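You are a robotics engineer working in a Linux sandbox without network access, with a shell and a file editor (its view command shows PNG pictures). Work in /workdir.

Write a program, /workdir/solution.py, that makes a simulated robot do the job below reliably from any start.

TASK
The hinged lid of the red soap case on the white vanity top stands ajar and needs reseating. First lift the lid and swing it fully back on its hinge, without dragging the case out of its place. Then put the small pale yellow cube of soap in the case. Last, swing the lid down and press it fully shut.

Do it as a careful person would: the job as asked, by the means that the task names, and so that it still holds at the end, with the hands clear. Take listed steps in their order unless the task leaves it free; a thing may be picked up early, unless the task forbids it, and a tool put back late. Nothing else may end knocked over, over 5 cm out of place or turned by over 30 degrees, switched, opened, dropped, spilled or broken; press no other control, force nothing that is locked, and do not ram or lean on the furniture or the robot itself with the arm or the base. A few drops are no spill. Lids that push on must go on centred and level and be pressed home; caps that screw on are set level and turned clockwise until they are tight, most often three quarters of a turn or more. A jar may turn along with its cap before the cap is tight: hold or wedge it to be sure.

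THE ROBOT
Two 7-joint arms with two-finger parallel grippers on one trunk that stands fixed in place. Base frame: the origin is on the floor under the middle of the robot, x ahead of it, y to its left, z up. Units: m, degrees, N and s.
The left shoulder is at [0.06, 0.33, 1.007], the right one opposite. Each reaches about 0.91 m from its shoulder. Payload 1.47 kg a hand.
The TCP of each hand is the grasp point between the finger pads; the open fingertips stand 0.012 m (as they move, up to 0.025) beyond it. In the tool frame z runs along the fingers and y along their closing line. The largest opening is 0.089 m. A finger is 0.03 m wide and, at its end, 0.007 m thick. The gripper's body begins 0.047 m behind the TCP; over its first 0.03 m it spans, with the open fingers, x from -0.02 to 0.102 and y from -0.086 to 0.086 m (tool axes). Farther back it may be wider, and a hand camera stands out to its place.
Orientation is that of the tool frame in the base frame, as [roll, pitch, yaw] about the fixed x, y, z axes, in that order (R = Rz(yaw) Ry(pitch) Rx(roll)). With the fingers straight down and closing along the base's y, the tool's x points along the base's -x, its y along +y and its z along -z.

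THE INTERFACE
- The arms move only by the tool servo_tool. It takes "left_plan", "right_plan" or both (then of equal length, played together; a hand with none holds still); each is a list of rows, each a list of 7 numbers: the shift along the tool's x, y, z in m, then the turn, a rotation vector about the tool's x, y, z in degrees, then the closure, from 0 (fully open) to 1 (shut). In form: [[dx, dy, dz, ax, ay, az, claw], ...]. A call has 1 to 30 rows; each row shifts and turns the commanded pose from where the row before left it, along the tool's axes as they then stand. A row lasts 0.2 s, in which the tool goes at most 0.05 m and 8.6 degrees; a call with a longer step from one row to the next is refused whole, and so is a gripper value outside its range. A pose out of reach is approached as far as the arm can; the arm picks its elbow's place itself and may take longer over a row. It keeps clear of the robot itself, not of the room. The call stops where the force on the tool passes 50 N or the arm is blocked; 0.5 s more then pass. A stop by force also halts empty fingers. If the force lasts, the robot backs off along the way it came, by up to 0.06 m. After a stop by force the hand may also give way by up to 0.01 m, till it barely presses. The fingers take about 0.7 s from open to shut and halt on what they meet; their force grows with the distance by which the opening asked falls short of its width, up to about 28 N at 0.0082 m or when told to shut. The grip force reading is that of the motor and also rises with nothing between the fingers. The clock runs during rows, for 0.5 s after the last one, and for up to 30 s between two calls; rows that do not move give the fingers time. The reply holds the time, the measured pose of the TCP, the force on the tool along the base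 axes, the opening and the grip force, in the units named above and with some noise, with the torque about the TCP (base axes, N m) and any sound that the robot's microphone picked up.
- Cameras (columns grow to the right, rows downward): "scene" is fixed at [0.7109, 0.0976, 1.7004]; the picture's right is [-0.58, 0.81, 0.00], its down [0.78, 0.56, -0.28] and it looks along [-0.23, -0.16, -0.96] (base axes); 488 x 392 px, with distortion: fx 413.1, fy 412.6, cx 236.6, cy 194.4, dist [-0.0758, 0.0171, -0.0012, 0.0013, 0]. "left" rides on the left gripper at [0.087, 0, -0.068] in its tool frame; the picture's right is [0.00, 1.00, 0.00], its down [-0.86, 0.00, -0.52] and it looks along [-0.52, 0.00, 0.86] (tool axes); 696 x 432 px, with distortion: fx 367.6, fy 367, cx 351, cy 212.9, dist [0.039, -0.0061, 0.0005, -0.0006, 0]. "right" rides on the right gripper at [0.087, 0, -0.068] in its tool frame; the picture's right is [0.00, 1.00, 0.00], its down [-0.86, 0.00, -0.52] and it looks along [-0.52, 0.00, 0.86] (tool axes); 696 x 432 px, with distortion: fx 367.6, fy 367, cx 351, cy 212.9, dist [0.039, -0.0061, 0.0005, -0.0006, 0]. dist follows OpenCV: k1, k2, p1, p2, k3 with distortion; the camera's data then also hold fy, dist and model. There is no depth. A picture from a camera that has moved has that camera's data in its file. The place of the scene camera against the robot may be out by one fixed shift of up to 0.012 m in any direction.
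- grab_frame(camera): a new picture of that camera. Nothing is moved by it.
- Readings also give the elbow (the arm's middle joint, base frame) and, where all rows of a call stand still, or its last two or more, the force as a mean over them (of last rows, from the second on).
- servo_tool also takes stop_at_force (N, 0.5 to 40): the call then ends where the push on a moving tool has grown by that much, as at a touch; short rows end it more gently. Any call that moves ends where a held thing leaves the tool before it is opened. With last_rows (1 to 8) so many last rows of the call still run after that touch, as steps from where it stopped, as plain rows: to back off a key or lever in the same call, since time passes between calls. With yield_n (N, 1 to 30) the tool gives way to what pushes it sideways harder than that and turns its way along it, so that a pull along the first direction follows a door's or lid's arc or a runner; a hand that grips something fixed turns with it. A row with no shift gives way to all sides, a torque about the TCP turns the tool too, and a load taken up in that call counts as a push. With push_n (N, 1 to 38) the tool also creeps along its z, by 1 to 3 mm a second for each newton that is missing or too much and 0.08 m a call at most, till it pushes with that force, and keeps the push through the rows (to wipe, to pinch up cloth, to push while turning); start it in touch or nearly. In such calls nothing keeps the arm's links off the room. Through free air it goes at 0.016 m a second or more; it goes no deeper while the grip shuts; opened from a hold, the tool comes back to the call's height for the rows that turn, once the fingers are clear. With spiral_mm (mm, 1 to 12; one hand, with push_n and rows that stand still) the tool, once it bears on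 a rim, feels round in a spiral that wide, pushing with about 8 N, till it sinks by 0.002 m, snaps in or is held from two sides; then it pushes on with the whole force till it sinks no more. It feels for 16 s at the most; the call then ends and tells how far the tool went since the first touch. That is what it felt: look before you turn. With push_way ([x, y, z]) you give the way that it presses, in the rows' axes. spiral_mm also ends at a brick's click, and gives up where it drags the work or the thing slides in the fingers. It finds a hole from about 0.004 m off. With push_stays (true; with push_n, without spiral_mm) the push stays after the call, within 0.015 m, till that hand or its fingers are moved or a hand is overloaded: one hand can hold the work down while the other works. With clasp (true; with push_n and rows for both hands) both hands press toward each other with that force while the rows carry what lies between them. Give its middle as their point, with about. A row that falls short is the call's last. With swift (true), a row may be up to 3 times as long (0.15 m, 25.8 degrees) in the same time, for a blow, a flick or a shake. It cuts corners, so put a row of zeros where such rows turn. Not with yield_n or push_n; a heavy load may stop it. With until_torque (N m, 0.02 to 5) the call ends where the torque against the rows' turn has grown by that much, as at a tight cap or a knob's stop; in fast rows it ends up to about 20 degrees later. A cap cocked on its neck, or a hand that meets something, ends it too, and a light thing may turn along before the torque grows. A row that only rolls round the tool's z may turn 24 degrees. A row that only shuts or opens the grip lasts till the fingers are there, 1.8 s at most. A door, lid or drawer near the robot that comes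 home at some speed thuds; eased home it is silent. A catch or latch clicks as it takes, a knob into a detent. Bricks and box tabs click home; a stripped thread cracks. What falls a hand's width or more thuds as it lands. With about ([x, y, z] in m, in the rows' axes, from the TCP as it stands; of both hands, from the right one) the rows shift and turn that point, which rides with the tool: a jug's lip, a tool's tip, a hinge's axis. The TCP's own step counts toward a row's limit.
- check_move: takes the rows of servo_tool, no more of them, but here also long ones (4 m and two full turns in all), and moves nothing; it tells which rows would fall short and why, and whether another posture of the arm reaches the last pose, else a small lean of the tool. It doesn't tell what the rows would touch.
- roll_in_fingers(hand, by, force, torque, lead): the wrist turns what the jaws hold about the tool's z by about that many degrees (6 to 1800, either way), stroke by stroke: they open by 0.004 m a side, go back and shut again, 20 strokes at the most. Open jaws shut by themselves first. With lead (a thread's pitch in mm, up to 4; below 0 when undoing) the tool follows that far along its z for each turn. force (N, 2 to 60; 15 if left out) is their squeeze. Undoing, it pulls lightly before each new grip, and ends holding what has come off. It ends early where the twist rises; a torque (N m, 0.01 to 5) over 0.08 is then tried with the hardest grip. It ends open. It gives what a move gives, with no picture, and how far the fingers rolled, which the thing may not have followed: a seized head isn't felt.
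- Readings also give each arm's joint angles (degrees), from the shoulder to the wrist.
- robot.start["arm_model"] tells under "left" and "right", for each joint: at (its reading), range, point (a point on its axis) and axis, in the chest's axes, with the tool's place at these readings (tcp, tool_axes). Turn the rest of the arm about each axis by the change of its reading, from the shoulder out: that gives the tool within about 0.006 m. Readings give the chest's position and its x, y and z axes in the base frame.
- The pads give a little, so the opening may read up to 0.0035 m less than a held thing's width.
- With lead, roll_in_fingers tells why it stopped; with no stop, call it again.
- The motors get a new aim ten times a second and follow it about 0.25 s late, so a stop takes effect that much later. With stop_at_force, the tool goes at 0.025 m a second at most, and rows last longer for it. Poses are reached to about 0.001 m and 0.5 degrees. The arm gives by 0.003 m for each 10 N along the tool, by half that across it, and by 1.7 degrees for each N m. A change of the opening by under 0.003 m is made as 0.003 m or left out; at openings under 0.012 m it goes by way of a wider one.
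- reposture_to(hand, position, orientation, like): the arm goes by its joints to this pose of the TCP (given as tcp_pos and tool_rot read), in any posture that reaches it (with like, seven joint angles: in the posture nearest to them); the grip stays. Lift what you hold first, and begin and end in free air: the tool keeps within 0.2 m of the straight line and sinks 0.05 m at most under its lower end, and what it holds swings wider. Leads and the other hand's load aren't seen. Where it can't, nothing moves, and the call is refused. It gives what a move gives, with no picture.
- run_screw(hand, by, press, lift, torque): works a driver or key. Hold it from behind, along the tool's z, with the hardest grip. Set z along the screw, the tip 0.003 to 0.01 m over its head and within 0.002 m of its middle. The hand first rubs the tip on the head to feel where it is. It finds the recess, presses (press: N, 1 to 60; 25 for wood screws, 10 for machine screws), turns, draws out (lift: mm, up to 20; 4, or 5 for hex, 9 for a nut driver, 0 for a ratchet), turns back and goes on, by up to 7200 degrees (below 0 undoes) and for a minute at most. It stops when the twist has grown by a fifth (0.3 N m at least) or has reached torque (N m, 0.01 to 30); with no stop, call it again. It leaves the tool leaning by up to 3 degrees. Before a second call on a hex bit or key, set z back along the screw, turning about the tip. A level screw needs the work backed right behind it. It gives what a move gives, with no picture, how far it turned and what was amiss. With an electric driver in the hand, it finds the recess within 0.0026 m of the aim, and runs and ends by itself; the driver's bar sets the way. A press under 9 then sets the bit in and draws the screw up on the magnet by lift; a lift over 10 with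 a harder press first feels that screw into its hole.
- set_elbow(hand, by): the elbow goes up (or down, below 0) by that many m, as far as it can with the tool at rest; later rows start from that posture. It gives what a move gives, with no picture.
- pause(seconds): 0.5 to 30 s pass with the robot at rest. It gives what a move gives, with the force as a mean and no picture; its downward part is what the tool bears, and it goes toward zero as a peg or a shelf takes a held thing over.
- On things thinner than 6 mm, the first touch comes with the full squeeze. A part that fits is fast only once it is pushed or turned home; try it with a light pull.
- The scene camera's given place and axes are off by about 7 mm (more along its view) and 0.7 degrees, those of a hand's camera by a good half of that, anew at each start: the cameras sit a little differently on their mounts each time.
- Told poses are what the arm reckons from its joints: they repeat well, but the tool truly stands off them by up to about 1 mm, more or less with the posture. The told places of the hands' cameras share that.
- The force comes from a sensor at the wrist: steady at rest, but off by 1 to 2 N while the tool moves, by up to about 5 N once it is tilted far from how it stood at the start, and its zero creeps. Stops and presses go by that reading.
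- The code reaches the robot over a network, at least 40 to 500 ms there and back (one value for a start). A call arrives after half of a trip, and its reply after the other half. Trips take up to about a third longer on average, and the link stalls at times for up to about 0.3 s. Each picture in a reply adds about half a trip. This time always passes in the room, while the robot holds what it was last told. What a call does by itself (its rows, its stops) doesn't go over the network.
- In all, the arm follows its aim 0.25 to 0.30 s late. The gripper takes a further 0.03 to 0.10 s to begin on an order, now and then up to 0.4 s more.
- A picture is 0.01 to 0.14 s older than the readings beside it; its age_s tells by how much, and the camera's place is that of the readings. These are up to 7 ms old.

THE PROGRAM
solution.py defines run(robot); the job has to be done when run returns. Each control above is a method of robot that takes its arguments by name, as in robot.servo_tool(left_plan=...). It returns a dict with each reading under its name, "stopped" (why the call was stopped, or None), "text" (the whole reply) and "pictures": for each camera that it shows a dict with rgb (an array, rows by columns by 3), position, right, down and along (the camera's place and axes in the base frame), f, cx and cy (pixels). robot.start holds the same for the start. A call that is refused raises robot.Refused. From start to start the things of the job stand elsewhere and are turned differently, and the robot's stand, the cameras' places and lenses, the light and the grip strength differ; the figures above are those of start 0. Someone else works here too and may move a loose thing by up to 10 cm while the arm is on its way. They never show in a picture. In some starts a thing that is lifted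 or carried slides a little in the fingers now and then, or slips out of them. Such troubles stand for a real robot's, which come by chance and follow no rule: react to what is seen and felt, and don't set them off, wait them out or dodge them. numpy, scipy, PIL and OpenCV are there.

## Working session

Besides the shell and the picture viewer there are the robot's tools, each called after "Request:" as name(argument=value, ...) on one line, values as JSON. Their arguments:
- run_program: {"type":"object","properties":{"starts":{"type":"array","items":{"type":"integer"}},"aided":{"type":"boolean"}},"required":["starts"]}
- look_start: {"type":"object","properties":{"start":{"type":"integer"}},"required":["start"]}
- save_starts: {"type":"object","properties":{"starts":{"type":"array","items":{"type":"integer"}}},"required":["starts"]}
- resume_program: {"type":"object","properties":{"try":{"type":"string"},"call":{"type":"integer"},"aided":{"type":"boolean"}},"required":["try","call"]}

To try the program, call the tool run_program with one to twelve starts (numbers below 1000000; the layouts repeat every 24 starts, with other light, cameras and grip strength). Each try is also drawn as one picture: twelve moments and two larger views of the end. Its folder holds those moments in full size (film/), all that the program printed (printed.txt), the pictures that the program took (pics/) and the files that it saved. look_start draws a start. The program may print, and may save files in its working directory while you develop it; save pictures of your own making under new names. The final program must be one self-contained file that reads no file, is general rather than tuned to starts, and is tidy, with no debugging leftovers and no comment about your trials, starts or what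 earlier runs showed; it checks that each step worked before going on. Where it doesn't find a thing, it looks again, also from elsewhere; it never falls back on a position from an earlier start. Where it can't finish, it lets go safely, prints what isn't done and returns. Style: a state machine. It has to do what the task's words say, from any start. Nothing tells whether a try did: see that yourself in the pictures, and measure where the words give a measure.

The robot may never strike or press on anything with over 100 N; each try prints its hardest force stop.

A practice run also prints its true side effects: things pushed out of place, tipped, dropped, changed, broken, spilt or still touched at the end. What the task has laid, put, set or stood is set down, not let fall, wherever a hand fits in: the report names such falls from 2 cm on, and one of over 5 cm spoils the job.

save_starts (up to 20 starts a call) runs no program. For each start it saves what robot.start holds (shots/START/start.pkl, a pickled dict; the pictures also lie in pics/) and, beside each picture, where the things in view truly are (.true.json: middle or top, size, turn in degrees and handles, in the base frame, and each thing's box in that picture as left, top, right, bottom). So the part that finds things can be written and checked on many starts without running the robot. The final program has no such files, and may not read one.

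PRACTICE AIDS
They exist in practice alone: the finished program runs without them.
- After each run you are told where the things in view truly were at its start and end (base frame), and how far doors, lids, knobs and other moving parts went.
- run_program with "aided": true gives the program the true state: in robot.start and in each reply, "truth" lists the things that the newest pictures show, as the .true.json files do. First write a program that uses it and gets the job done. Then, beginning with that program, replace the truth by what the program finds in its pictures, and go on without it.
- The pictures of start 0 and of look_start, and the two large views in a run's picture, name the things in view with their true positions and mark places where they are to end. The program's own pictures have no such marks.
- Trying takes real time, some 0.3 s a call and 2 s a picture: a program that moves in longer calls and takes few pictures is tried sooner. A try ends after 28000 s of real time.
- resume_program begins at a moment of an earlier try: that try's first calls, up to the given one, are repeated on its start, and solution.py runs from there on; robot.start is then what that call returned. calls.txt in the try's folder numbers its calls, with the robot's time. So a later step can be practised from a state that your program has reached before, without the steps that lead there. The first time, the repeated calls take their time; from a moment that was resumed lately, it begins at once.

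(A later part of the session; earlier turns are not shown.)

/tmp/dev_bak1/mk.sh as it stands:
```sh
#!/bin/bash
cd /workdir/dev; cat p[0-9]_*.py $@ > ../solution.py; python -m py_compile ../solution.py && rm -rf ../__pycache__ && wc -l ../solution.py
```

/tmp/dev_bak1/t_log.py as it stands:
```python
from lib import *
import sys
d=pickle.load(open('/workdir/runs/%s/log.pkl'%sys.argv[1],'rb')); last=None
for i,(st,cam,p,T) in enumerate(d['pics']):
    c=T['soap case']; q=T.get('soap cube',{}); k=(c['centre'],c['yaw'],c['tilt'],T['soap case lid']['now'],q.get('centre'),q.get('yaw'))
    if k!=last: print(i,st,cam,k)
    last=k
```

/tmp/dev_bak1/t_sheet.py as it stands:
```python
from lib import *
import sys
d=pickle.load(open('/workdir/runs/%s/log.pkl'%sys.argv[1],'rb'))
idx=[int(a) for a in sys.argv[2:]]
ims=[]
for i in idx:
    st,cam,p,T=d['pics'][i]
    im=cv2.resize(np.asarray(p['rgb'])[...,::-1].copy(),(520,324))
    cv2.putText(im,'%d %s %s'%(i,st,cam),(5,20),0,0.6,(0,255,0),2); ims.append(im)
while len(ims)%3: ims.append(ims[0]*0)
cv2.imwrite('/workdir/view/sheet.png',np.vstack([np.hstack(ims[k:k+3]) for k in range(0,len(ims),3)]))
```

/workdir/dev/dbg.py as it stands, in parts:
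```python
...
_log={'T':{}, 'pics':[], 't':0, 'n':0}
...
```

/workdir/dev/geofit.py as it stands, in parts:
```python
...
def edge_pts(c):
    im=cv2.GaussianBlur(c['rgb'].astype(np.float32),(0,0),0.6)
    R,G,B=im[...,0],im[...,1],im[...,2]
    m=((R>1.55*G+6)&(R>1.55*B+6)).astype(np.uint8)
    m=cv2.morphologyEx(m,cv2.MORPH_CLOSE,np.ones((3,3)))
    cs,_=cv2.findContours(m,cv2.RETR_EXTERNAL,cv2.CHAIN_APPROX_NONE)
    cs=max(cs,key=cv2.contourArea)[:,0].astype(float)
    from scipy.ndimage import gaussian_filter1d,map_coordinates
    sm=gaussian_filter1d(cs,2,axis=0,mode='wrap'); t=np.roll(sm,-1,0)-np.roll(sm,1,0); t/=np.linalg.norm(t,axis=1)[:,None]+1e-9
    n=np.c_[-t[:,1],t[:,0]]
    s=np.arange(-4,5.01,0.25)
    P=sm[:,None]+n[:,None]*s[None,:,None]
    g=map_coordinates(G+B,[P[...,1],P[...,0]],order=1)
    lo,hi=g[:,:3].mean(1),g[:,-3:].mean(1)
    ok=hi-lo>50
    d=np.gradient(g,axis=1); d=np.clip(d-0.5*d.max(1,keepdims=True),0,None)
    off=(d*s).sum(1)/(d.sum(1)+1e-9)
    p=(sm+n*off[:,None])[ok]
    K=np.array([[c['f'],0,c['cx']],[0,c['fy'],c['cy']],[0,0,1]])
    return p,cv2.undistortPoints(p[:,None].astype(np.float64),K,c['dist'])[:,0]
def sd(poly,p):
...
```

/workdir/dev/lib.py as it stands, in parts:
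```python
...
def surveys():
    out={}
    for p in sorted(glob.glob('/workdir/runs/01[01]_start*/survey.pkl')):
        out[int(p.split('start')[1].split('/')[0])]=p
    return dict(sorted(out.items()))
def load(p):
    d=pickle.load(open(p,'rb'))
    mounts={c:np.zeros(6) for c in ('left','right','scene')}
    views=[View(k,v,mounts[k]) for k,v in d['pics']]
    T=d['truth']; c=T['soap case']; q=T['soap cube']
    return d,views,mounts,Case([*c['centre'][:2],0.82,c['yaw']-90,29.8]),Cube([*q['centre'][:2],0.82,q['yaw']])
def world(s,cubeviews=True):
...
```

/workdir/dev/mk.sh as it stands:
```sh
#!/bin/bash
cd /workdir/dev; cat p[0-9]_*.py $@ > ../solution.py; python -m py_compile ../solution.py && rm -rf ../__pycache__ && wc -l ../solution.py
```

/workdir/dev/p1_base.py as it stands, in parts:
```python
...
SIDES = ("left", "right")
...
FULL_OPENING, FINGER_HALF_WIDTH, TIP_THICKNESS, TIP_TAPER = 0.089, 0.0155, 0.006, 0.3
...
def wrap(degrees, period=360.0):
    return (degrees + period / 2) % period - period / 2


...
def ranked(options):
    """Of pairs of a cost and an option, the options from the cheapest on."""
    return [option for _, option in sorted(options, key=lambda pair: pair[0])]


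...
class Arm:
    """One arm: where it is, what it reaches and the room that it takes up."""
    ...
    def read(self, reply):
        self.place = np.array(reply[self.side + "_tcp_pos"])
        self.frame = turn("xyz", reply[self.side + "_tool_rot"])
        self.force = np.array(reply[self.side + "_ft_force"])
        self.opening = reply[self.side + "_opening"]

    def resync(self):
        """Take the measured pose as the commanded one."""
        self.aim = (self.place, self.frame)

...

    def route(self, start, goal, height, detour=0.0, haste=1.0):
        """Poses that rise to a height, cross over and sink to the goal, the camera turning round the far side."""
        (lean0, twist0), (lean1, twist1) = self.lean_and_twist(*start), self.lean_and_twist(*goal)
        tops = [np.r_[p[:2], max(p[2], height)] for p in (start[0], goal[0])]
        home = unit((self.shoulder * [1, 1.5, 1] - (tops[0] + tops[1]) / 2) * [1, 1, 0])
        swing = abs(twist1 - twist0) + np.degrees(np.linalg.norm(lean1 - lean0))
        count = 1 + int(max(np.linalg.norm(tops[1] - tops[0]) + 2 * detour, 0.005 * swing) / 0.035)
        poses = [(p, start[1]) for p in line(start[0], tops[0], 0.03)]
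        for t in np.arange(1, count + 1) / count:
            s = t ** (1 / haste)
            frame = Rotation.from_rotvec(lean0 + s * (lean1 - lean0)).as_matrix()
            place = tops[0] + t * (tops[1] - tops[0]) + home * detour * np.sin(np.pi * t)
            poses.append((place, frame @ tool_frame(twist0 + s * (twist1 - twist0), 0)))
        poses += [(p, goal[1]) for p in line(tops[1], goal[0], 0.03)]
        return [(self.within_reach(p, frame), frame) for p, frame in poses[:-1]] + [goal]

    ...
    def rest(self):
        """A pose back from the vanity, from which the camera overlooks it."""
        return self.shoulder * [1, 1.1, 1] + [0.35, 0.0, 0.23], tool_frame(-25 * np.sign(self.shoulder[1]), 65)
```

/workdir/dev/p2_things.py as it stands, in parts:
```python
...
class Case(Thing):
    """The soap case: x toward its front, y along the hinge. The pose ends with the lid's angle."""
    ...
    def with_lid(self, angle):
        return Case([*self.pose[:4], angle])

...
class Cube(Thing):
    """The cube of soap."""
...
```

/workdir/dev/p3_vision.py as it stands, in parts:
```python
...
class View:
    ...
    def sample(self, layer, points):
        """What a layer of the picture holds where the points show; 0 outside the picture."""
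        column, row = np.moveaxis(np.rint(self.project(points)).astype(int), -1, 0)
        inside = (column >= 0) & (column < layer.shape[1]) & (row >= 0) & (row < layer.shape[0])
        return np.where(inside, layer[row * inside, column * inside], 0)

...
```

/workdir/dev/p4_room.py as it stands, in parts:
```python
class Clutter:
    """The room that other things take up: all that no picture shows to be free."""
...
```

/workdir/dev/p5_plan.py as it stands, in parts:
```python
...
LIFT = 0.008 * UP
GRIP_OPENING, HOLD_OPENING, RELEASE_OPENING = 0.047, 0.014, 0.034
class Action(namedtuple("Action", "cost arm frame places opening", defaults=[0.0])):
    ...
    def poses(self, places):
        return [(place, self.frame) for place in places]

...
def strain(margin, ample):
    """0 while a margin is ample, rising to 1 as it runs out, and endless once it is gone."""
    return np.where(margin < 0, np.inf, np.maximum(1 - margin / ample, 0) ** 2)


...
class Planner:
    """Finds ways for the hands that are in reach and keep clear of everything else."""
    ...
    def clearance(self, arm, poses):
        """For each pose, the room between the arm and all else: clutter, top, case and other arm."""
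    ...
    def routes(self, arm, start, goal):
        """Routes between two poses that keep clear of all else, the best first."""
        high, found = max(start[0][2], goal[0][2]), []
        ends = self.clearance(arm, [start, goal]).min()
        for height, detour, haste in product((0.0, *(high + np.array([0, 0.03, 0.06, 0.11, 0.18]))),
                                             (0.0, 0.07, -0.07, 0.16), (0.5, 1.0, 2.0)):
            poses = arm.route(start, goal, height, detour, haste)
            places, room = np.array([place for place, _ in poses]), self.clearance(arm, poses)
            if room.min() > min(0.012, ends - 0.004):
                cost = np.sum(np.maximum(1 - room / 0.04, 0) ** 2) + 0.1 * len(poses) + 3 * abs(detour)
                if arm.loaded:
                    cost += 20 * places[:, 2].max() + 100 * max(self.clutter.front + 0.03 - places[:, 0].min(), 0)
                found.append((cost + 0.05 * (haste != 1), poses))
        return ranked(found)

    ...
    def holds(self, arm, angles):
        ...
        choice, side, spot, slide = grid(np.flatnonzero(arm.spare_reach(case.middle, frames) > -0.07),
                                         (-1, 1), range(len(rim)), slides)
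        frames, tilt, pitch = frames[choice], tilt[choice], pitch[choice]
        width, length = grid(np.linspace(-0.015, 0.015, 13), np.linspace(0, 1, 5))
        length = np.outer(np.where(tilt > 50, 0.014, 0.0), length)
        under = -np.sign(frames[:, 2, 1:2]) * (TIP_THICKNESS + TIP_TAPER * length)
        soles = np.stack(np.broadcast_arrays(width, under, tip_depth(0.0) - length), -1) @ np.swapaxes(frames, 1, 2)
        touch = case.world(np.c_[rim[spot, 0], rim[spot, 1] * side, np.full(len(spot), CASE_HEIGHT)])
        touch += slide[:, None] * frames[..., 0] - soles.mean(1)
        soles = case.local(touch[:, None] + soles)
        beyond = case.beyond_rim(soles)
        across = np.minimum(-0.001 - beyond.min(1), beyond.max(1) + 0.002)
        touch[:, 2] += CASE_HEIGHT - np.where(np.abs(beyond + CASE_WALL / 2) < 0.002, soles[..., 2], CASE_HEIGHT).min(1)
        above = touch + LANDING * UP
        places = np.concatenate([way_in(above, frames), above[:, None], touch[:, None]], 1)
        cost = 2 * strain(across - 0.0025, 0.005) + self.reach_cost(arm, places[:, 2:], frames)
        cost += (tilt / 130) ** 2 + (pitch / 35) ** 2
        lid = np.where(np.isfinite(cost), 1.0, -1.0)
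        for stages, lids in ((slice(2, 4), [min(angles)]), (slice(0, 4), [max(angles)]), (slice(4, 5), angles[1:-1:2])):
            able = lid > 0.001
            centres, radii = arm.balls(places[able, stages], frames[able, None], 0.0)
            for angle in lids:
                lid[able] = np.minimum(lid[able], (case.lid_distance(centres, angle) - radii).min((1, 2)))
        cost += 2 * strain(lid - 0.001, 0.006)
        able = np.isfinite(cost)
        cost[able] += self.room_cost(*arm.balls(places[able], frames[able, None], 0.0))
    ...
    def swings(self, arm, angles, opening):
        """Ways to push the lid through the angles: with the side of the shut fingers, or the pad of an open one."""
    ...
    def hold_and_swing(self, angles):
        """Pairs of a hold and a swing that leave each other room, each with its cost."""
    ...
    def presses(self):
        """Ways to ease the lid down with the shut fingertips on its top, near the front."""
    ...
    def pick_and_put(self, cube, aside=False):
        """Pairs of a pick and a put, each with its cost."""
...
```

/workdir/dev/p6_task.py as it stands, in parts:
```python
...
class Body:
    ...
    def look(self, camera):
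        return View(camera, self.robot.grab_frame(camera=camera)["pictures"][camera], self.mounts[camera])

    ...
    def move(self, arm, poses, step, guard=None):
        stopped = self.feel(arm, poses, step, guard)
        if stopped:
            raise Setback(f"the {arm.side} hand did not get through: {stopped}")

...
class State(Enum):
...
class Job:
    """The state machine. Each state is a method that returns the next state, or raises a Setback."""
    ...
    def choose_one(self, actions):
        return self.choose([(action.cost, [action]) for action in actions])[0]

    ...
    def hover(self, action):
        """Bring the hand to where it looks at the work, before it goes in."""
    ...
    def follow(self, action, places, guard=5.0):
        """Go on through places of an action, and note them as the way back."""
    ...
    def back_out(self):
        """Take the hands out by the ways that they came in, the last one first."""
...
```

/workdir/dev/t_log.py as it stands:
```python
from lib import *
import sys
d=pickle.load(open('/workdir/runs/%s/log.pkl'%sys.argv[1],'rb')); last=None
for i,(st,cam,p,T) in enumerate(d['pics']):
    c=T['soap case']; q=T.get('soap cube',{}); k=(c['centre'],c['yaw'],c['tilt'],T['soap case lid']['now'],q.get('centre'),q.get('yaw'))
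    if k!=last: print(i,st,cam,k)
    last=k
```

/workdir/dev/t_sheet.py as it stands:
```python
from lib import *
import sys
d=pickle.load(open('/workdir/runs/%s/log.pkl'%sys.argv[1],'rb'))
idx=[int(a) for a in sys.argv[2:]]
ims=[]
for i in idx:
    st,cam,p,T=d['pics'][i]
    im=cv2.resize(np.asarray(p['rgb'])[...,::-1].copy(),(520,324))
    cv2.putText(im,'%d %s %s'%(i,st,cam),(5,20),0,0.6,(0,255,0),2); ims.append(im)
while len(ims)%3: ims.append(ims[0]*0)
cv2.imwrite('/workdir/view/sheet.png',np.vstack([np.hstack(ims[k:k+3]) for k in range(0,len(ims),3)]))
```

Request:
run_program(starts=[20,11,3], aided=true)

```text
start 20: the program ran to its end; ended at 910 s after 510 calls; force stops 0; side effects: soap case tipped; tub cube on the floor; soap case on the floor; soap case was pushed out of place; soap case was dropped, not set down; picture: runs/019_start20/film.png
truly, at the start (base frame, m): soap case lid middle [0.55, 0.085, 0.875], turned to 29.8 degrees (shut 0.0, open 130.0); soap cube middle [0.538, 0.174, 0.832], turned 146.0 degrees; soap case middle [0.546, 0.08, 0.836], turned -38.0 degrees; drinking glass middle [0.569, 0.34, 0.868], turned -90.0 degrees; hair roller middle [0.689, 0.3, 0.851], turned -90.0 degrees; hair roller middle [0.689, 0.36, 0.851], turned -90.0 degrees; tissue wad middle [0.558, 0.573, 0.834], turned -89.0 degrees
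truly, at the end (base frame, m): soap case lid middle [0.329, 0.018, 0.023], turned to 120.8 degrees (shut 0.0, open 130.0); soap case middle [0.4, 0.011, 0.031], turned -96.0 degrees; drinking glass middle [0.569, 0.34, 0.868], turned -90.0 degrees
truly, parts that move: soap case lid turns from 0 (shut) to 130 (open) degrees: 29.8 at the start, 29.7 to 130 on the way, 120.8 at the end; brush head turns from 0 (shut) to 360 (open) degrees: -0 at the start, -0 to -0 on the way, -0 at the end; toothbrush button slides from 0 (shut) to 3 (open) mm: -0 at the start, -0 to -0 on the way, -0 at the end; roller heater switch turns from -9 (shut) to 9 (open) degrees: -9 at the start, -9 to -9 on the way, -9 at the end; vaporiser switch turns from -9 (shut) to 9 (open) degrees: -9 at the start, -9 to -9 on the way, -9 at the end; charger contact lid turns from 0 (shut) to 100 (open) degrees: 100 at the start, 100 to 100 on the way, 100 at the end; hair dryer switch turns from -9 (shut) to 9 (open) degrees: -9 at the start, -9 to -9 on the way, -9 at the end; vanity top middle drawer slides from 0 (shut) to 362 (open) mm: 0 at the start, 0 to 0 on the way, 0 at the end
  hinder True [ 0.537  0.175  0.823 56.915]
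#35 t66 ([-1.2, 1.0, 3.2, 0.3, 0.9], 29.8) FIND_SOAP
  plan ['l 0.00 t0 h-124 c-124', 'l 0.52 t0 h-124 c-124']
  plan ['l 0.52 t0 h-124 c-124']
  hinder False [ 0.647  0.227  0.823 57.18 ]
#95 t176 ([-1.2, 0.8, 3.3, 0.3, 0.8], 29.8) OPEN_LID
  plan ['r 0.26 t65 h0 c90', 'l* 0.00 t10 h52 c-38']
   #105 r 12.4  F [-3.9, -1.0, 12.4] z 0.8658 
   stop at 4.3 after 1 calls [-2.8, -1.3, 1.6, 0.3, -99.1]
#140 t274 ([-0.9, 0.6, 1.7, 0.3, 0.4], 130.0) FIND_SOAP
  plan ['l 0.05 t15 h57 c57', 'l 0.00 t15 h57 c57']
  plan ['l 0.00 t15 h57 c57']
   track 0.37 25.3
Setback in putting the soap in the case: the case is no longer where it was
  plan ['l 0.77 t15 h57 c57']
  hinder False [ 0.596  0.258  0.823 55.516]
#212 t393 ([-1.2, 1.0, 3.0, 0.6, -0.1], 129.8) FIND_SOAP
  plan ['l 0.62 t15 h57 c57', 'l 0.00 t15 h57 c57']
  plan ['l 0.00 t15 h57 c57']
#263 t487 ([-1.0, -0.1, 2.1, 0.7, 0.3], 129.8) LOWER_LID
  plan ['r 0.07 t25 h-0 c90', 'l 0.00 t25 h-122 c58']
   #273 r 11.3  F [-1.1, -0.4, 1.3] z 0.8478 heard: thud, thud
   #274 r 11.3  F [-1.0, -0.4, 1.4] z 0.811 
Setback in swinging the lid down: the right hand finds nothing to press on
Setback in finding the case: the case is not to be seen
Setback in finding the case: the case is not to be seen
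Setback in finding the case: the case is not to be seen
Setback in finding the case: the case is not to be seen
Setback in finding the case: the case is not to be seen
Not done: pressing the lid shut.
end t910 calls 510 pics 122 cpu 103

start 11: the program ran to its end; ended at 846 s after 459 calls; force stops 0; side effects: none; picture: runs/019_start11/film.png
truly, at the start (base frame, m): soap case lid middle [0.643, 0.156, 0.875], turned to 29.8 degrees (shut 0.0, open 130.0); soap cube middle [0.67, 0.068, 0.832], turned 81.0 degrees; soap case middle [0.642, 0.163, 0.836], turned -176.0 degrees; drinking glass middle [0.619, 0.39, 0.868], turned -90.0 degrees; brush head middle [0.728, 0.57, 1.032], turned to -0.0 degrees (shut 0.0, open 360.0); hair roller middle [0.739, 0.35, 0.851], turned -90.0 degrees; hair dryer middle [0.799, -0.171, 0.852], turned -90.0 degrees; hair roller middle [0.739, 0.41, 0.851], turned -90.0 degrees; hair dryer switch middle [0.794, -0.212, 0.872], turned to -9.0 degrees (shut -9.0, open 9.0); tissue wad middle [0.608, 0.623, 0.834], turned -89.0 degrees; electric toothbrush middle [0.739, 0.57, 0.93], turned -90.0 degrees
truly, at the end (base frame, m): soap case lid middle [0.643, 0.16, 0.858], turned to -0.0 degrees (shut 0.0, open 130.0); soap case middle [0.643, 0.16, 0.836], turned -175.0 degrees; drinking glass middle [0.619, 0.39, 0.868], turned -90.0 degrees; brush head middle [0.728, 0.57, 1.032], turned to -0.0 degrees (shut 0.0, open 360.0)
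truly, parts that move: soap case lid turns from 0 (shut) to 130 (open) degrees: 29.8 at the start, -0 to 130 on the way, -0 at the end; brush head turns from 0 (shut) to 360 (open) degrees: -0 at the start, -0 to -0 on the way, -0 at the end; hair dryer switch turns from -9 (shut) to 9 (open) degrees: -9 at the start, -9 to -9 on the way, -9 at the end; roller heater switch turns from -9 (shut) to 9 (open) degrees: -9 at the start, -9 to -9 on the way, -9 at the end; vaporiser switch turns from -9 (shut) to 9 (open) degrees: -9 at the start, -9 to -9 on the way, -9 at the end; toothbrush button slides from 0 (shut) to 3 (open) mm: -0 at the start, -0 to -0 on the way, -0 at the end; charger contact lid turns from 0 (shut) to 100 (open) degrees: 100 at the start, 100 to 100 on the way, 100 at the end; vanity top right drawer slides from 0 (shut) to 362 (open) mm: 0 at the start, 0 to 0 on the way, 0 at the end
   chk left  row 13: joint 7 at its end (1 is at the 
   chk left  row 12: the arm would meet the robot's b
   chk left  row 18: joint 7 at its end (1 is at the 
   chk left  row 8: the arm would meet the robot's bo
  hinder False [6.7100e-01 6.9000e-02 8.2000e-01 7.9621e+01]
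#36 t59 ([0.6, 0.2, 0.0, 0.0, -0.8], 29.8) OPEN_LID
  plan ['r 0.82 t66 h-1 c91', 'l 0.00 t20 h-86 c-86']
   #46 r 10.5  F [-1.1, 0.4, 10.0] z 0.8637 
   stop at 0.3 after 1 calls [-1.4, -0.7, 0.5, 0.0, -99.6]
#81 t160 ([0.3, 0.2, 0.5, 0.0, 0.2], 130.0) FIND_SOAP
Setback in taking the soap: forced
  hinder False [  0.671   0.069   0.819 -10.187]
#124 t227 ([1.0, 0.6, -0.5, -0.1, -0.0], 130.0) LOWER_LID
  plan ['l 0.08 t37 h-45 c-135', 'r 0.00 t35 h95 c95']
   #134 l 10.1  F [-1.2, 0.5, 9.1] z 0.8726 
#169 t321 ([-0.0, 0.1, -0.5, -0.4, -0.1], 35.5) FIND_SOAP
  plan ['l 0.01 t7 h-8 c-8', 'l 0.42 t7 h-8 c-8']
  plan ['l 0.42 t7 h-8 c-8']
  hinder False [ 0.623 -0.021  0.82  -7.434]
#229 t422 ([0.4, 1.0, -0.5, 0.1, -0.4], 35.5) OPEN_LID
  plan ['r 0.25 t57 h15 c105', 'l 0.00 t10 h-85 c-85']
   #239 r 10.5  F [-0.2, 0.6, 10.8] z 0.87 
   stop at 0.0 after 1 calls [-0.5, 0.2, -0.4, 0.1, -93.8]
#275 t520 ([0.1, 0.6, -0.5, -0.0, 0.2], 130.0) FIND_SOAP
  plan ['l 0.01 t8 h-7 c-7', 'l 0.00 t7 h-82 c-82']
  plan ['l 0.00 t7 h-82 c-82']
   #299 l 0  F [-0.3, -0.3, -0.7] z 0.9889 heard: thud stopped in row 11 (left hand): the held thing left the tool
Setback in putting the soap in the case: the left hand did not get through: stopped in row 11 (left hand): the held thing left the tool; the commanded pose is now the measured one
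  hinder False [ 0.58   0.093  0.819 47.665]
#332 t614 ([0.3, 0.8, -0.4, -0.1, -0.2], 130.0) FIND_SOAP
  plan ['l 0.79 t30 h47 c-133', 'l 0.21 t30 h92 c-88']
  plan ['l 0.21 t30 h92 c-88']
   track 0.50 3.8
#383 t705 ([-0.2, 0.6, 0.0, -0.0, -0.1], 130.0) LOWER_LID
  plan ['l 0.08 t37 h-45 c-135', 'r 0.00 t35 h95 c95']
   #393 l 9.8  F [-1.0, 0.9, 9.2] z 0.8727 
#428 t795 ([0.2, 0.4, 0.1, -0.2, 0.2], 35.9) PRESS_LID
  plan ['l 0.03 t0 h180 c0']
   #437 l 9.4  F [-1.5, 1.5, 9.5] z 0.8879 heard: click
#458 t845 ([0.0, -0.2, 0.1, -0.1, 0.6], -0.0) DONE
Done: the lid was swung back, the soap is in the case and the lid is shut.
end t845 calls 458 pics 114 cpu 111

start 3: the program ran to its end; ended at 653 s after 277 calls; force stops 0; side effects: none; picture: runs/019_start3/film.png
truly, at the start (base frame, m): soap case lid middle [0.602, 0.064, 0.875], turned to 29.8 degrees (shut 0.0, open 130.0); soap cube middle [0.604, -0.025, 0.832], turned -100.0 degrees; soap case middle [0.609, 0.063, 0.836], turned 85.0 degrees; drinking glass middle [0.569, 0.29, 0.868], turned -90.0 degrees; hair roller middle [0.689, 0.25, 0.851], turned -90.0 degrees
truly, at the end (base frame, m): soap case lid middle [0.604, 0.063, 0.858], turned to -0.0 degrees (shut 0.0, open 130.0); soap case middle [0.604, 0.063, 0.836], turned 84.0 degrees; brush head middle [0.678, 0.47, 1.032], turned to -0.0 degrees (shut 0.0, open 360.0); drinking glass middle [0.569, 0.29, 0.868], turned -90.0 degrees; toothbrush button middle [0.674, 0.47, 0.91], slid to -0.0 (shut 0.0, open 0.003)
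truly, parts that move: soap case lid turns from 0 (shut) to 130 (open) degrees: 29.8 at the start, -0 to 130 on the way, -0 at the end; toothbrush button slides from 0 (shut) to 3 (open) mm: -0 at the start, -0 to -0 on the way, -0 at the end; brush head turns from 0 (shut) to 360 (open) degrees: -0 at the start, -0 to -0 on the way, -0 at the end; roller heater switch turns from -9 (shut) to 9 (open) degrees: -9 at the start, -9 to -9 on the way, -9 at the end; vaporiser switch turns from -9 (shut) to 9 (open) degrees: -9 at the start, -9 to -9 on the way, -9 at the end; charger contact lid turns from 0 (shut) to 100 (open) degrees: 100 at the start, 100 to 100 on the way, 100 at the end; hair dryer switch turns from -9 (shut) to 9 (open) degrees: -9 at the start, -9 to -9 on the way, -9 at the end; vanity top right drawer slides from 0 (shut) to 362 (open) mm: 0 at the start, 0 to 0 on the way, 0 at the end
  hinder False [ 6.0400e-01 -2.5000e-02  8.1900e-01  8.0458e+01]
#35 t82 ([0.1, -0.2, -1.4, -0.5, 1.2], 29.8) OPEN_LID
  plan ['r 0.41 t40 h99 c-6', 'l* 0.15 t18 h-128 c87']
   #45 r 10.2  F [0.2, 0.0, 9.5] z 0.8703 
   stop at 1.1 after 1 calls [-1.0, -1.2, -1.0, -1.4, -99.4]
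#81 t199 ([-0.2, -0.8, -0.9, 0.1, 0.0], 130.0) FIND_SOAP
  plan ['l 0.01 t0 h-100 c-100', 'l 0.00 t0 h5 c5']
  plan ['l 0.00 t0 h5 c5']
Setback in putting the soap in the case: forced
  plan ['l 0.37 t0 h-100 c-100']
  hinder False [ 0.554 -0.095  0.819 -8.228]
#150 t354 ([0.0, -0.7, -0.5, 0.2, 0.7], 130.0) FIND_SOAP
  plan ['l 0.01 t8 h-99 c81', 'l 0.00 t8 h171 c-9']
  plan ['l 0.00 t8 h171 c-9']
#201 t472 ([-0.6, -0.6, -0.2, 0.2, -0.2], 130.0) LOWER_LID
  plan ['r 0.14 t48 h90 c-0', 'l 0.00 t25 h-5 c-5']
   #211 r 10.7  F [-1.2, 0.7, 10.0] z 0.8712 
#246 t578 ([-0.2, 0.3, -0.3, -0.5, 0.8], 37.7) PRESS_LID
  plan ['l 0.03 t10 h-45 c45']
   #255 l 9.9  F [-1.9, 0.7, 9.7] z 0.8896 
   #256 l 16.9  F [-2.4, 1.4, 16.6] z 0.8871 heard: click
#277 t650 ([-0.9, -0.8, -0.3, 0.4, -0.6], -0.0) DONE
Done: the lid was swung back, the soap is in the case and the lid is shut.
end t650 calls 277 pics 66 cpu 61
```

```bash
cd /workdir/dev; python t_log.py 019_start20; python - <<'E'
import pickle
d=pickle.load(open('/workdir/runs/019_start20/log.pkl','rb'))
print([(i,p[0][:4] if p[0] else None,p[1][0]) for i,p in enumerate(d['pics']) if 35<i<76])
E
```

```text
0 None left ([0.546, 0.08, 0.836], -38.0, 0, 29.8, [0.538, 0.174, 0.832], 146.0)
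14 FIND_SOAP left ([0.546, 0.08, 0.836], -38.0, 0, 29.8, [0.648, 0.225, 0.832], 146.0)
26 OPEN_LID left ([0.548, 0.082, 0.836], -38.0, 0, 29.8, [0.648, 0.225, 0.832], 146.0)
29 OPEN_LID left ([0.547, 0.081, 0.836], -38.0, 0, 130.0, [0.648, 0.225, 0.832], 146.0)
39 FIND_SOAP left ([0.492, -0.006, 0.836], -33.0, 0, 129.7, [0.546, 0.081, 0.883], 147.0)
42 FIND_SOAP left ([0.492, -0.006, 0.836], -33.0, 0, 129.8, [0.598, 0.256, 0.832], 147.0)
56 FIND_SOAP left ([0.492, -0.006, 0.836], -33.0, 0, 129.8, [0.492, -0.005, 0.883], 147.0)
59 FIND_SOAP left ([0.492, -0.006, 0.836], -33.0, 0, 129.8, [0.491, -0.006, 0.836], 147.0)
67 LOWER_LID left ([0.4, 0.011, 0.031], -96.0, 149, 120.8, [0.372, 0.025, 0.012], -160.0)
[(36, 'FIND', 's'), (37, 'FIND', 'l'), (38, 'FIND', 'l'), (39, 'FIND', 'l'), (40, 'FIND', 'r'), (41, 'FIND', 's'), (42, 'FIND', 'l'), (43, 'FIND', 'r'), (44, 'FIND', 's'), (45, 'FIND', 'l'), (46, 'FIND', 'l'), (47, 'FIND', 'l'), (48, 'FIND', 'r'), (49, 'FIND', 'r'), (50, 'FIND', 'r'), (51, 'FIND', 'l'), (52, 'FIND', 'l'), (53, 'FIND', 's'), (54, 'FIND', 'l'), (55, 'FIND', 'l'), (56, 'FIND', 'l'), (57, 'FIND', 'r'), (58, 'FIND', 's'), (59, 'FIND', 'l'), (60, 'FIND', 'r'), (61, 'FIND', 'l'), (62, 'FIND', 'r'), (63, 'FIND', 's'), (64, 'LOWE', 'l'), (65, 'LOWE', 'r'), (66, 'LOWE', 's'), (67, 'LOWE', 'l'), (68, 'LOWE', 'r'), (69, 'LOWE', 's'), (70, 'LOWE', 'l'), (71, 'LOWE', 'l'), (72, 'LOWE', 'l'), (73, 'LOWE', 'l'), (74, 'LOWE', 'r'), (75, 'LOWE', 'r')]
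```

```bash
cd /workdir/dev; python t_sheet.py 019_start20 36 38 39 41 60 65; awk 'NR>=150 && NR<=170' ../runs/019_start20/calls.txt | tr '\n' ';'
```

```text
150 291.8 s grab_frame;151 294.6 s check_move;152 295.1 s check_move;153 295.6 s check_move;154 301.7 s servo_tool;155 303.5 s servo_tool;156 303.6 s grab_frame;157 307.1 s servo_tool;158 307.2 s grab_frame;159 309.4 s servo_tool;160 311.0 s servo_tool;161 313.3 s servo_tool;162 313.7 s check_move;163 314.0 s check_move;164 317.3 s servo_tool;165 317.4 s grab_frame;166 317.6 s grab_frame;167 317.7 s grab_frame;168 318.2 s check_move;169 318.5 s check_move;170 324.3 s servo_tool;
```

View /workdir/view/sheet.png

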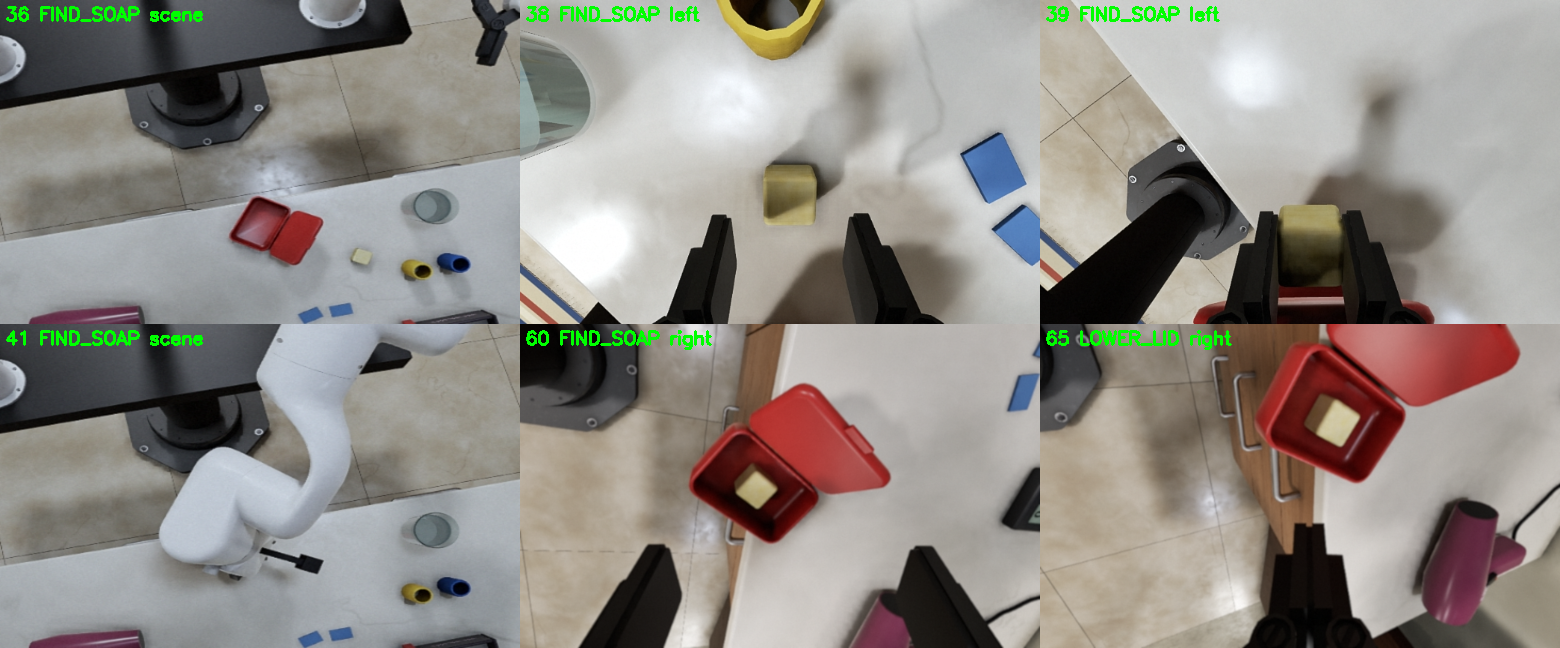

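```bash
cd /workdir/dev; cat > t_route.py <<'E'
from lib import *
np.set_printoptions(suppress=True,linewidth=200)
W=pickle.load(open('/tmp/worlds.pkl','rb')); w=W[20]
arms=[Arm(x,w['start']) for x in SIDES]
for a in arms: a.place,a.frame=a.rest(); a.resync()
case=Case(w['case']).with_lid(130); cube=Cube([.648,.225,case.foot[2],146])
C=Clutter(case.foot[2]); C.room,C.ground,C.front=w['room'],w['ground'],w['front']
P=Planner(arms,case,C)
pick,put=ranked(P.pick_and_put(cube))[0]
arm=pick.arm; arm.grip=HOLD_OPENING; arm.opening=0.024
s,g=(pick.places[2]+LIFT,pick.frame),(put.places[0],put.frame)
print(pick.cost,put.cost,pick.frame[:,2],put.frame[:,2],s[0],g[0],P.clearance(arm,[s,g]))
for r in P.routes(arm,s,g)[:3]:
    print(np.round([p for p,_ in r],3).T); print(np.round(P.clearance(arm,r),3))
E
python t_route.py
```

```text
0.04359640802032618 0.0 [ 0.07298932  0.10821112 -0.99144486] [ 0.07298932  0.10821112 -0.99144486] [0.64195535 0.21603843 0.93218284] [0.54393077 0.07958487 0.9057817 ] [0.0554198  0.02503889]
[[0.642 0.544 0.544]
 [0.216 0.08  0.08 ]
 [0.932 0.932 0.906]]
[0.055 0.043 0.025]
[[0.642 0.544 0.544]
 [0.216 0.08  0.08 ]
 [0.932 0.932 0.906]]
[0.055 0.043 0.025]
[[0.642 0.544 0.544]
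 [0.216 0.08  0.08 ]
 [0.932 0.932 0.906]]
[0.055 0.043 0.025]
```

```bash
cd /workdir/dev; python - <<'E'
s=open('p1_base.py').read()
def rep(a,b,n=1):
    global s
    assert s.count(a)==n,(a,s.count(a))
    s=s.replace(a,b)
rep("def route(self, start, goal, height, detour=0.0, haste=1.0):","def route(self, start, goal, height, detour, haste):")
rep('''        """Poses that rise to a height, cross over and sink to the goal, the camera turning round the far side."""''',
'''        """Poses that rise to a height, cross over and sink to the goal, the camera turning round the far side.

        A detour bends the crossing toward the shoulder; with haste the hand turns early, else late.
        """''')
rep("count = 1 + int(max(np.linalg.norm(tops[1] - tops[0]) + 2 * detour, 0.005 * swing) / 0.035)",
    "count = 1 + int(max((np.linalg.norm(tops[1] - tops[0]) + 2 * abs(detour)) / 0.028, swing / 7))")
rep("s = t ** (1 / haste)","s = t + haste * t * (1 - t)")
open('p1_base.py','w').write(s)
s=open('p5_plan.py').read()
rep("(0.0, 0.07, -0.07, 0.16), (0.5, 1.0, 2.0))","(0.0, 0.07, -0.07, 0.16), (-1, 0, 1))")
rep("0.05 * (haste != 1)","0.05 * abs(haste)")
open('p5_plan.py','w').write(s)
E
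python t_route.py; cat > t_front.py <<'E'
from lib import *
W=pickle.load(open('/tmp/worlds.pkl','rb'))
for s,p in surveys().items():
    d,views,case,cube,C=world(s)
    # profile of brightness along x on the top plane, median over y and views
    xs=np.arange(0.42,0.60,0.002); ys=np.arange(-0.2,0.3,0.01); est=[]
    for v in views[4:]:
        P=np.stack(np.broadcast_arrays(xs[:,None],ys[None],0.82),-1)
        b=v.sample(v.rgb[...,2]/np.maximum(v.rgb[...,0],1)/ (v.white[2]/v.white[0]),P)
        ok=(b>0).all(0)
        if ok.sum()>5:
            prof=np.median(b[:,ok],1); est.append(round(xs[np.argmax(np.diff(prof))]+0.001,3))
    print(s,round(C.front,3),est,round(case.foot[0],3))
E
python t_front.py | sed 's/np.float64//g'
```

```text
0.04359640802032618 0.0 [ 0.07298932  0.10821112 -0.99144486] [ 0.07298932  0.10821112 -0.99144486] [0.64195535 0.21603843 0.93218284] [0.54393077 0.07958487 0.9057817 ] [0.0554198  0.02503889]
[[0.642 0.642 0.628 0.614 0.6   0.586 0.572 0.558 0.544 0.544 0.544 0.544]
 [0.216 0.216 0.197 0.177 0.158 0.138 0.119 0.099 0.08  0.08  0.08  0.08 ]
 [0.962 0.992 0.992 0.992 0.992 0.992 0.992 0.992 0.992 0.963 0.935 0.906]]
[0.063 0.077 0.068 0.053 0.043 0.042 0.05  0.064 0.082 0.064 0.045 0.025]
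[[0.642 0.642 0.628 0.614 0.6   0.586 0.572 0.558 0.544 0.544 0.544 0.544]
 [0.216 0.216 0.197 0.177 0.158 0.138 0.119 0.099 0.08  0.08  0.08  0.08 ]
 [0.962 0.992 0.992 0.992 0.992 0.992 0.992 0.992 0.992 0.963 0.935 0.906]]
[0.063 0.077 0.068 0.053 0.043 0.042 0.05  0.064 0.082 0.064 0.045 0.025]
[[0.642 0.642 0.628 0.614 0.6   0.586 0.572 0.558 0.544 0.544 0.544 0.544]
 [0.216 0.216 0.197 0.177 0.158 0.138 0.119 0.099 0.08  0.08  0.08  0.08 ]
 [0.962 0.992 0.992 0.992 0.992 0.992 0.992 0.992 0.992 0.963 0.935 0.906]]
[0.063 0.077 0.068 0.053 0.043 0.042 0.05  0.064 0.082 0.064 0.045 0.025]
0 0.51 [(0.495), (0.497), (0.499), (0.501), (0.499), (0.503), (0.503), (0.501), (0.501)] 0.722
1 0.504 [(0.495), (0.495), (0.501), (0.499), (0.497), (0.499), (0.499), (0.495), (0.499), (0.499)] 0.561
2 0.51 [(0.497), (0.497), (0.501), (0.501), (0.501), (0.499), (0.473), (0.499)] 0.633
3 0.504 [(0.495), (0.495), (0.499), (0.499), (0.499), (0.499), (0.501), (0.501), (0.501), (0.499)] 0.609
4 0.51 [(0.497), (0.497), (0.499), (0.499), (0.499), (0.501), (0.499), (0.499), (0.499), (0.501)] 0.65
5 0.558 [(0.543), (0.543), (0.509), (0.551), (0.549), (0.549), (0.547)] 0.725
6 0.504 [(0.495), (0.497), (0.499), (0.499), (0.543), (0.491), (0.499), (0.499), (0.499), (0.499)] 0.557
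7 0.504 [(0.495), (0.495), (0.499), (0.499), (0.495), (0.499), (0.583), (0.495), (0.501), (0.501)] 0.542
8 0.558 [(0.543), (0.543), (0.551), (0.551), (0.549), (0.543), (0.549), (0.551), (0.551), (0.523)] 0.624
9 0.504 [(0.495), (0.495), (0.499), (0.497), (0.501), (0.501), (0.501), (0.499)] 0.733
10 0.51 [(0.495), (0.497), (0.499), (0.499), (0.499), (0.497), (0.499), (0.499), (0.499), (0.499)] 0.65
11 0.558 [(0.545), (0.545), (0.549), (0.551), (0.551), (0.545), (0.427), (0.545), (0.553), (0.555)] 0.643
12 0.504 [(0.497), (0.495), (0.499), (0.499), (0.499), (0.493), (0.499), (0.499)] 0.542
13 0.504 [(0.495), (0.495), (0.499), (0.499), (0.499), (0.499), (0.499), (0.499)] 0.633
14 0.504 [(0.495), (0.495), (0.499), (0.473), (0.499), (0.499), (0.499)] 0.705
19 0.504 [(0.495), (0.497), (0.499), (0.497), (0.499), (0.497), (0.501), (0.501), (0.499), (0.497)] 0.671
20 0.504 [(0.495), (0.495), (0.499), (0.499), (0.497), (0.497), (0.545), (0.495), (0.497), (0.499)] 0.545
21 0.51 [(0.497), (0.497), (0.501), (0.487), (0.501), (0.501), (0.501)] 0.686
22 0.51 [(0.497), (0.497), (0.501), (0.499), (0.501), (0.523), (0.501), (0.499), (0.501), (0.501)] 0.623
23 0.504 [(0.495), (0.495), (0.499), (0.499), (0.499), (0.499), (0.501), (0.497), (0.499), (0.499)] 0.624
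```

```bash
cd /workdir/dev; python - <<'E'
s=open('p5_plan.py').read()
def rep(a,b,n=1):
    global s
    assert s.count(a)==n,(a,s.count(a))
    s=s.replace(a,b)
rep('''        touch += slide[:, None] * frames[..., 0] - soles.mean(1)
''','''        supported = touch[:, 0] - min(self.clutter.front, case.foot[0] - 0.015)
        touch += slide[:, None] * frames[..., 0] - soles.mean(1)
''')
rep('''        cost += (tilt / 130) ** 2 + (pitch / 35) ** 2
''','''        cost += 2 * strain(supported - 0.003, 0.025) + (tilt / 130) ** 2 + (pitch / 35) ** 2
''')
open('p5_plan.py','w').write(s)
E
cat > t_rand.py <<'E'
from lib import *
import sys
from multiprocessing import Pool
W=pickle.load(open('/tmp/worlds.pkl','rb'))
def one(job):
    s,h=job; w=W[s]
    arms=[Arm(x,w['start']) for x in SIDES]
    case=Case(w['case']); case=Case([*case.foot,case.heading+h,30])
    C=Clutter(case.foot[2]); C.room,C.ground,C.front=w['room'],w['ground'],w['front']
    out=[]
    for c,ang in ((case,np.linspace(30,130,11)),(case.with_lid(130),np.linspace(130,38,11))):
        P=Planner(arms,c,C).hold_and_swing(ang)
        if P:
            cost,(a,b)=min(P,key=lambda x:x[0]); out.append('%.2f(h%.2f s%.2f)'%(cost,a.cost,b.cost))
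        else: out.append('NONE')
    P=Planner(arms,case.with_lid(37),C).presses(); out.append('%.2f'%min(p.cost for p in P) if P else 'NONE')
    return s,np.round(case.foot[:2],2).tolist(),round(wrap(case.heading)),out
jobs=[(s,h) for s in eval(sys.argv[1]) for h in eval(sys.argv[2])]
with Pool(2) as p:
    for r in p.imap(one,jobs): print(*r,flush=True)
E
OMP_NUM_THREADS=1 python t_rand.py "[7,0,5,19,21]" "range(0,360,45)"
```

```text
7 [0.54, 0.1] -90 ['0.86(h0.86 s0.00)', '0.08(h0.08 s0.00)', '0.00']
7 [0.54, 0.1] -45 ['0.28(h0.28 s0.00)', '0.07(h0.07 s0.00)', '0.00']
7 [0.54, 0.1] 0 ['0.44(h0.37 s0.07)', '0.07(h0.07 s0.00)', '0.00']
7 [0.54, 0.1] 45 ['0.68(h0.38 s0.22)', '0.07(h0.07 s0.00)', '0.00']
7 [0.54, 0.1] 90 ['0.57(h0.45 s0.11)', '0.07(h0.07 s0.00)', '0.00']
7 [0.54, 0.1] 135 ['0.42(h0.31 s0.11)', '0.09(h0.08 s0.00)', '0.00']
7 [0.54, 0.1] -180 ['1.53(h1.53 s0.00)', '0.43(h0.43 s0.00)', '0.00']
7 [0.54, 0.1] -135 ['0.45(h0.45 s0.00)', '0.07(h0.07 s0.00)', '0.00']
0 [0.72, 0.06] -122 ['0.83(h0.73 s0.08)', '0.21(h0.17 s0.04)', '0.11']
0 [0.72, 0.06] -77 ['1.10(h0.44 s0.46)', '0.10(h0.08 s0.00)', '0.11']
0 [0.72, 0.06] -32 ['2.33(h1.04 s1.07)', '0.28(h0.28 s0.00)', '0.11']
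0 [0.72, 0.06] 13 ['3.27(h1.43 s1.81)', '0.33(h0.30 s0.02)', '0.11']
0 [0.72, 0.06] 58 ['2.76(h1.81 s0.39)', '0.11(h0.08 s0.02)', '0.11']
0 [0.72, 0.06] 103 ['0.70(h0.68 s0.02)', '0.18(h0.13 s0.02)', '0.11']
0 [0.72, 0.06] 148 ['0.43(h0.26 s0.17)', '0.33(h0.07 s0.20)', '0.11']
0 [0.72, 0.06] -167 ['0.48(h0.26 s0.07)', '0.29(h0.14 s0.15)', '0.11']
5 [0.72, 0.25] 107 ['1.86(h1.04 s0.22)', '0.51(h0.27 s0.13)', '0.03']
5 [0.72, 0.25] 152 ['0.96(h0.64 s0.29)', '0.68(h0.46 s0.09)', '0.03']
5 [0.72, 0.25] -163 ['0.52(h0.30 s0.01)', '1.56(h0.26 s1.13)', '0.03']
5 [0.72, 0.25] -118 ['1.73(h0.26 s0.48)', '1.06(h0.44 s0.41)', '0.03']
5 [0.72, 0.25] -73 ['2.02(h0.26 s1.74)', '0.97(h0.26 s0.70)', '0.03']
5 [0.72, 0.25] -28 ['1.71(h0.79 s0.87)', '0.29(h0.26 s0.02)', '0.03']
5 [0.72, 0.25] 17 ['NONE', '3.78(h3.78 s0.00)', '0.03']
5 [0.72, 0.25] 62 ['NONE', '3.77(h3.39 s0.02)', '0.03']
19 [0.67, 0.27] 95 ['2.54(h1.38 s1.00)', '0.28(h0.26 s0.00)', '0.03']
19 [0.67, 0.27] 140 ['1.61(h0.95 s0.33)', '0.66(h0.26 s0.39)', '0.03']
19 [0.67, 0.27] -175 ['0.79(h0.69 s0.05)', '0.67(h0.22 s0.43)', '0.03']
19 [0.67, 0.27] -130 ['2.83(h0.40 s0.83)', '1.03(h0.26 s0.76)', '0.03']
19 [0.67, 0.27] -85 ['1.69(h0.26 s1.31)', '1.15(h0.14 s1.01)', '0.03']
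19 [0.67, 0.27] -40 ['1.51(h0.41 s0.70)', '0.68(h0.26 s0.32)', '0.03']
19 [0.67, 0.27] 5 ['3.99(h3.08 s0.67)', '0.91(h0.91 s0.00)', '0.03']
19 [0.67, 0.27] 50 ['NONE', 'NONE', '0.03']
21 [0.69, -0.11] 135 ['0.50(h0.27 s0.05)', '0.21(h0.14 s0.07)', '0.03']
21 [0.69, -0.11] 180 ['0.35(h0.32 s0.00)', '0.46(h0.32 s0.11)', '0.03']
21 [0.69, -0.11] -135 ['0.89(h0.73 s0.11)', '0.23(h0.14 s0.07)', '0.03']
21 [0.69, -0.11] -90 ['1.56(h1.05 s0.51)', '0.10(h0.08 s0.02)', '0.03']
21 [0.69, -0.11] -45 ['4.91(h4.37 s0.11)', '0.50(h0.50 s0.00)', '0.03']
21 [0.69, -0.11] 0 ['2.50(h1.81 s0.68)', '0.30(h0.30 s0.00)', '0.03']
21 [0.69, -0.11] 45 ['1.34(h0.39 s0.54)', '0.08(h0.08 s0.00)', '0.03']
21 [0.69, -0.11] 90 ['0.92(h0.65 s0.24)', '0.93(h0.14 s0.77)', '0.03']
```

```bash
cd /workdir/dev; time OMP_NUM_THREADS=1 python t_rand.py "[1,2,3,4,6,8,9,10,11,12,13,14,20,22,23]" "range(15,360,45)" > /tmp/rand.txt; python - <<'E'
import re
n=0
for l in open('/tmp/rand.txt'):
    n+=1
    v=[float(x) for x in re.findall(r"'(\d+\.\d+)",l)]
    if 'NONE' in l or max(v)>2.5: print(l.strip())
print(n)
E
```

```text
Still running in the background as job /tmp/bash_jobs.1000/11e18d7d2946 (pid 4533).
```

```bash
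cat /tmp/bash_jobs.1000/11e18d7d2946/std*
```

```text
real	14m56.432s
user	26m48.529s
sys	2m18.174s
2 [0.63, 0.16] 32 ['4.44(h1.50 s2.75)', '0.32(h0.17 s0.07)', '0.01']
4 [0.65, -0.07] -42 ['3.41(h3.18 s0.09)', '0.68(h0.68 s0.00)', '0.03']
6 [0.56, 0.23] -93 ['0.80(h0.33 s0.45)', 'NONE', '0.02']
6 [0.56, 0.23] 42 ['2.89(h2.64 s0.12)', '0.70(h0.70 s0.00)', '0.03']
8 [0.62, 0.16] 40 ['2.68(h2.48 s0.08)', '0.29(h0.12 s0.07)', '0.03']
9 [0.73, 0.03] -31 ['2.84(h1.12 s1.64)', '0.22(h0.22 s0.00)', '0.25']
9 [0.73, 0.03] 14 ['3.99(h1.67 s2.27)', '0.98(h0.88 s0.07)', '0.19']
9 [0.73, 0.03] 59 ['2.98(h2.44 s0.09)', '0.29(h0.29 s0.00)', '0.11']
10 [0.65, 0.13] 31 ['3.57(h3.42 s0.16)', '0.53(h0.45 s0.07)', '0.00']
14 [0.7, -0.04] -44 ['3.60(h2.63 s0.09)', '0.19(h0.18 s0.00)', '0.11']
120
```

```bash
cd /workdir/dev; cat > dbg3.py <<'E'
def _open(s):
    for goal,n in ((75,6),(130,8)):
        angles=np.linspace(s.case.lid,goal,n)
        P=s.planner
        swing=s.choose_one([w for arm in s.arms for o in (0.0,FULL_OPENING) for w in P.swings(arm,angles,o)])
        s.hover(swing); s.follow(swing,swing.places[2:4])
        for p in swing.places[4:-4]:
            s.body.move(swing.arm,swing.poses([p]*3),0.004); s.body.look('scene'); s.body.look(swing.arm.side)
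            T=_log['T']; c=T['soap case']; print(c['centre'],c['yaw'],c['tilt'],T['soap case lid']['now'],np.round(swing.arm.force-swing.arm.idle_force,1))
        s.case=s.case.with_lid(goal); s.trails[swing.arm]=swing.poses(swing.places[:-5:-1]); s.back_out()
    return State.DONE
Job.open_lid=_open
E
./mk.sh dbg.py dbg3.py
```

```text
1417 ../solution.py
```

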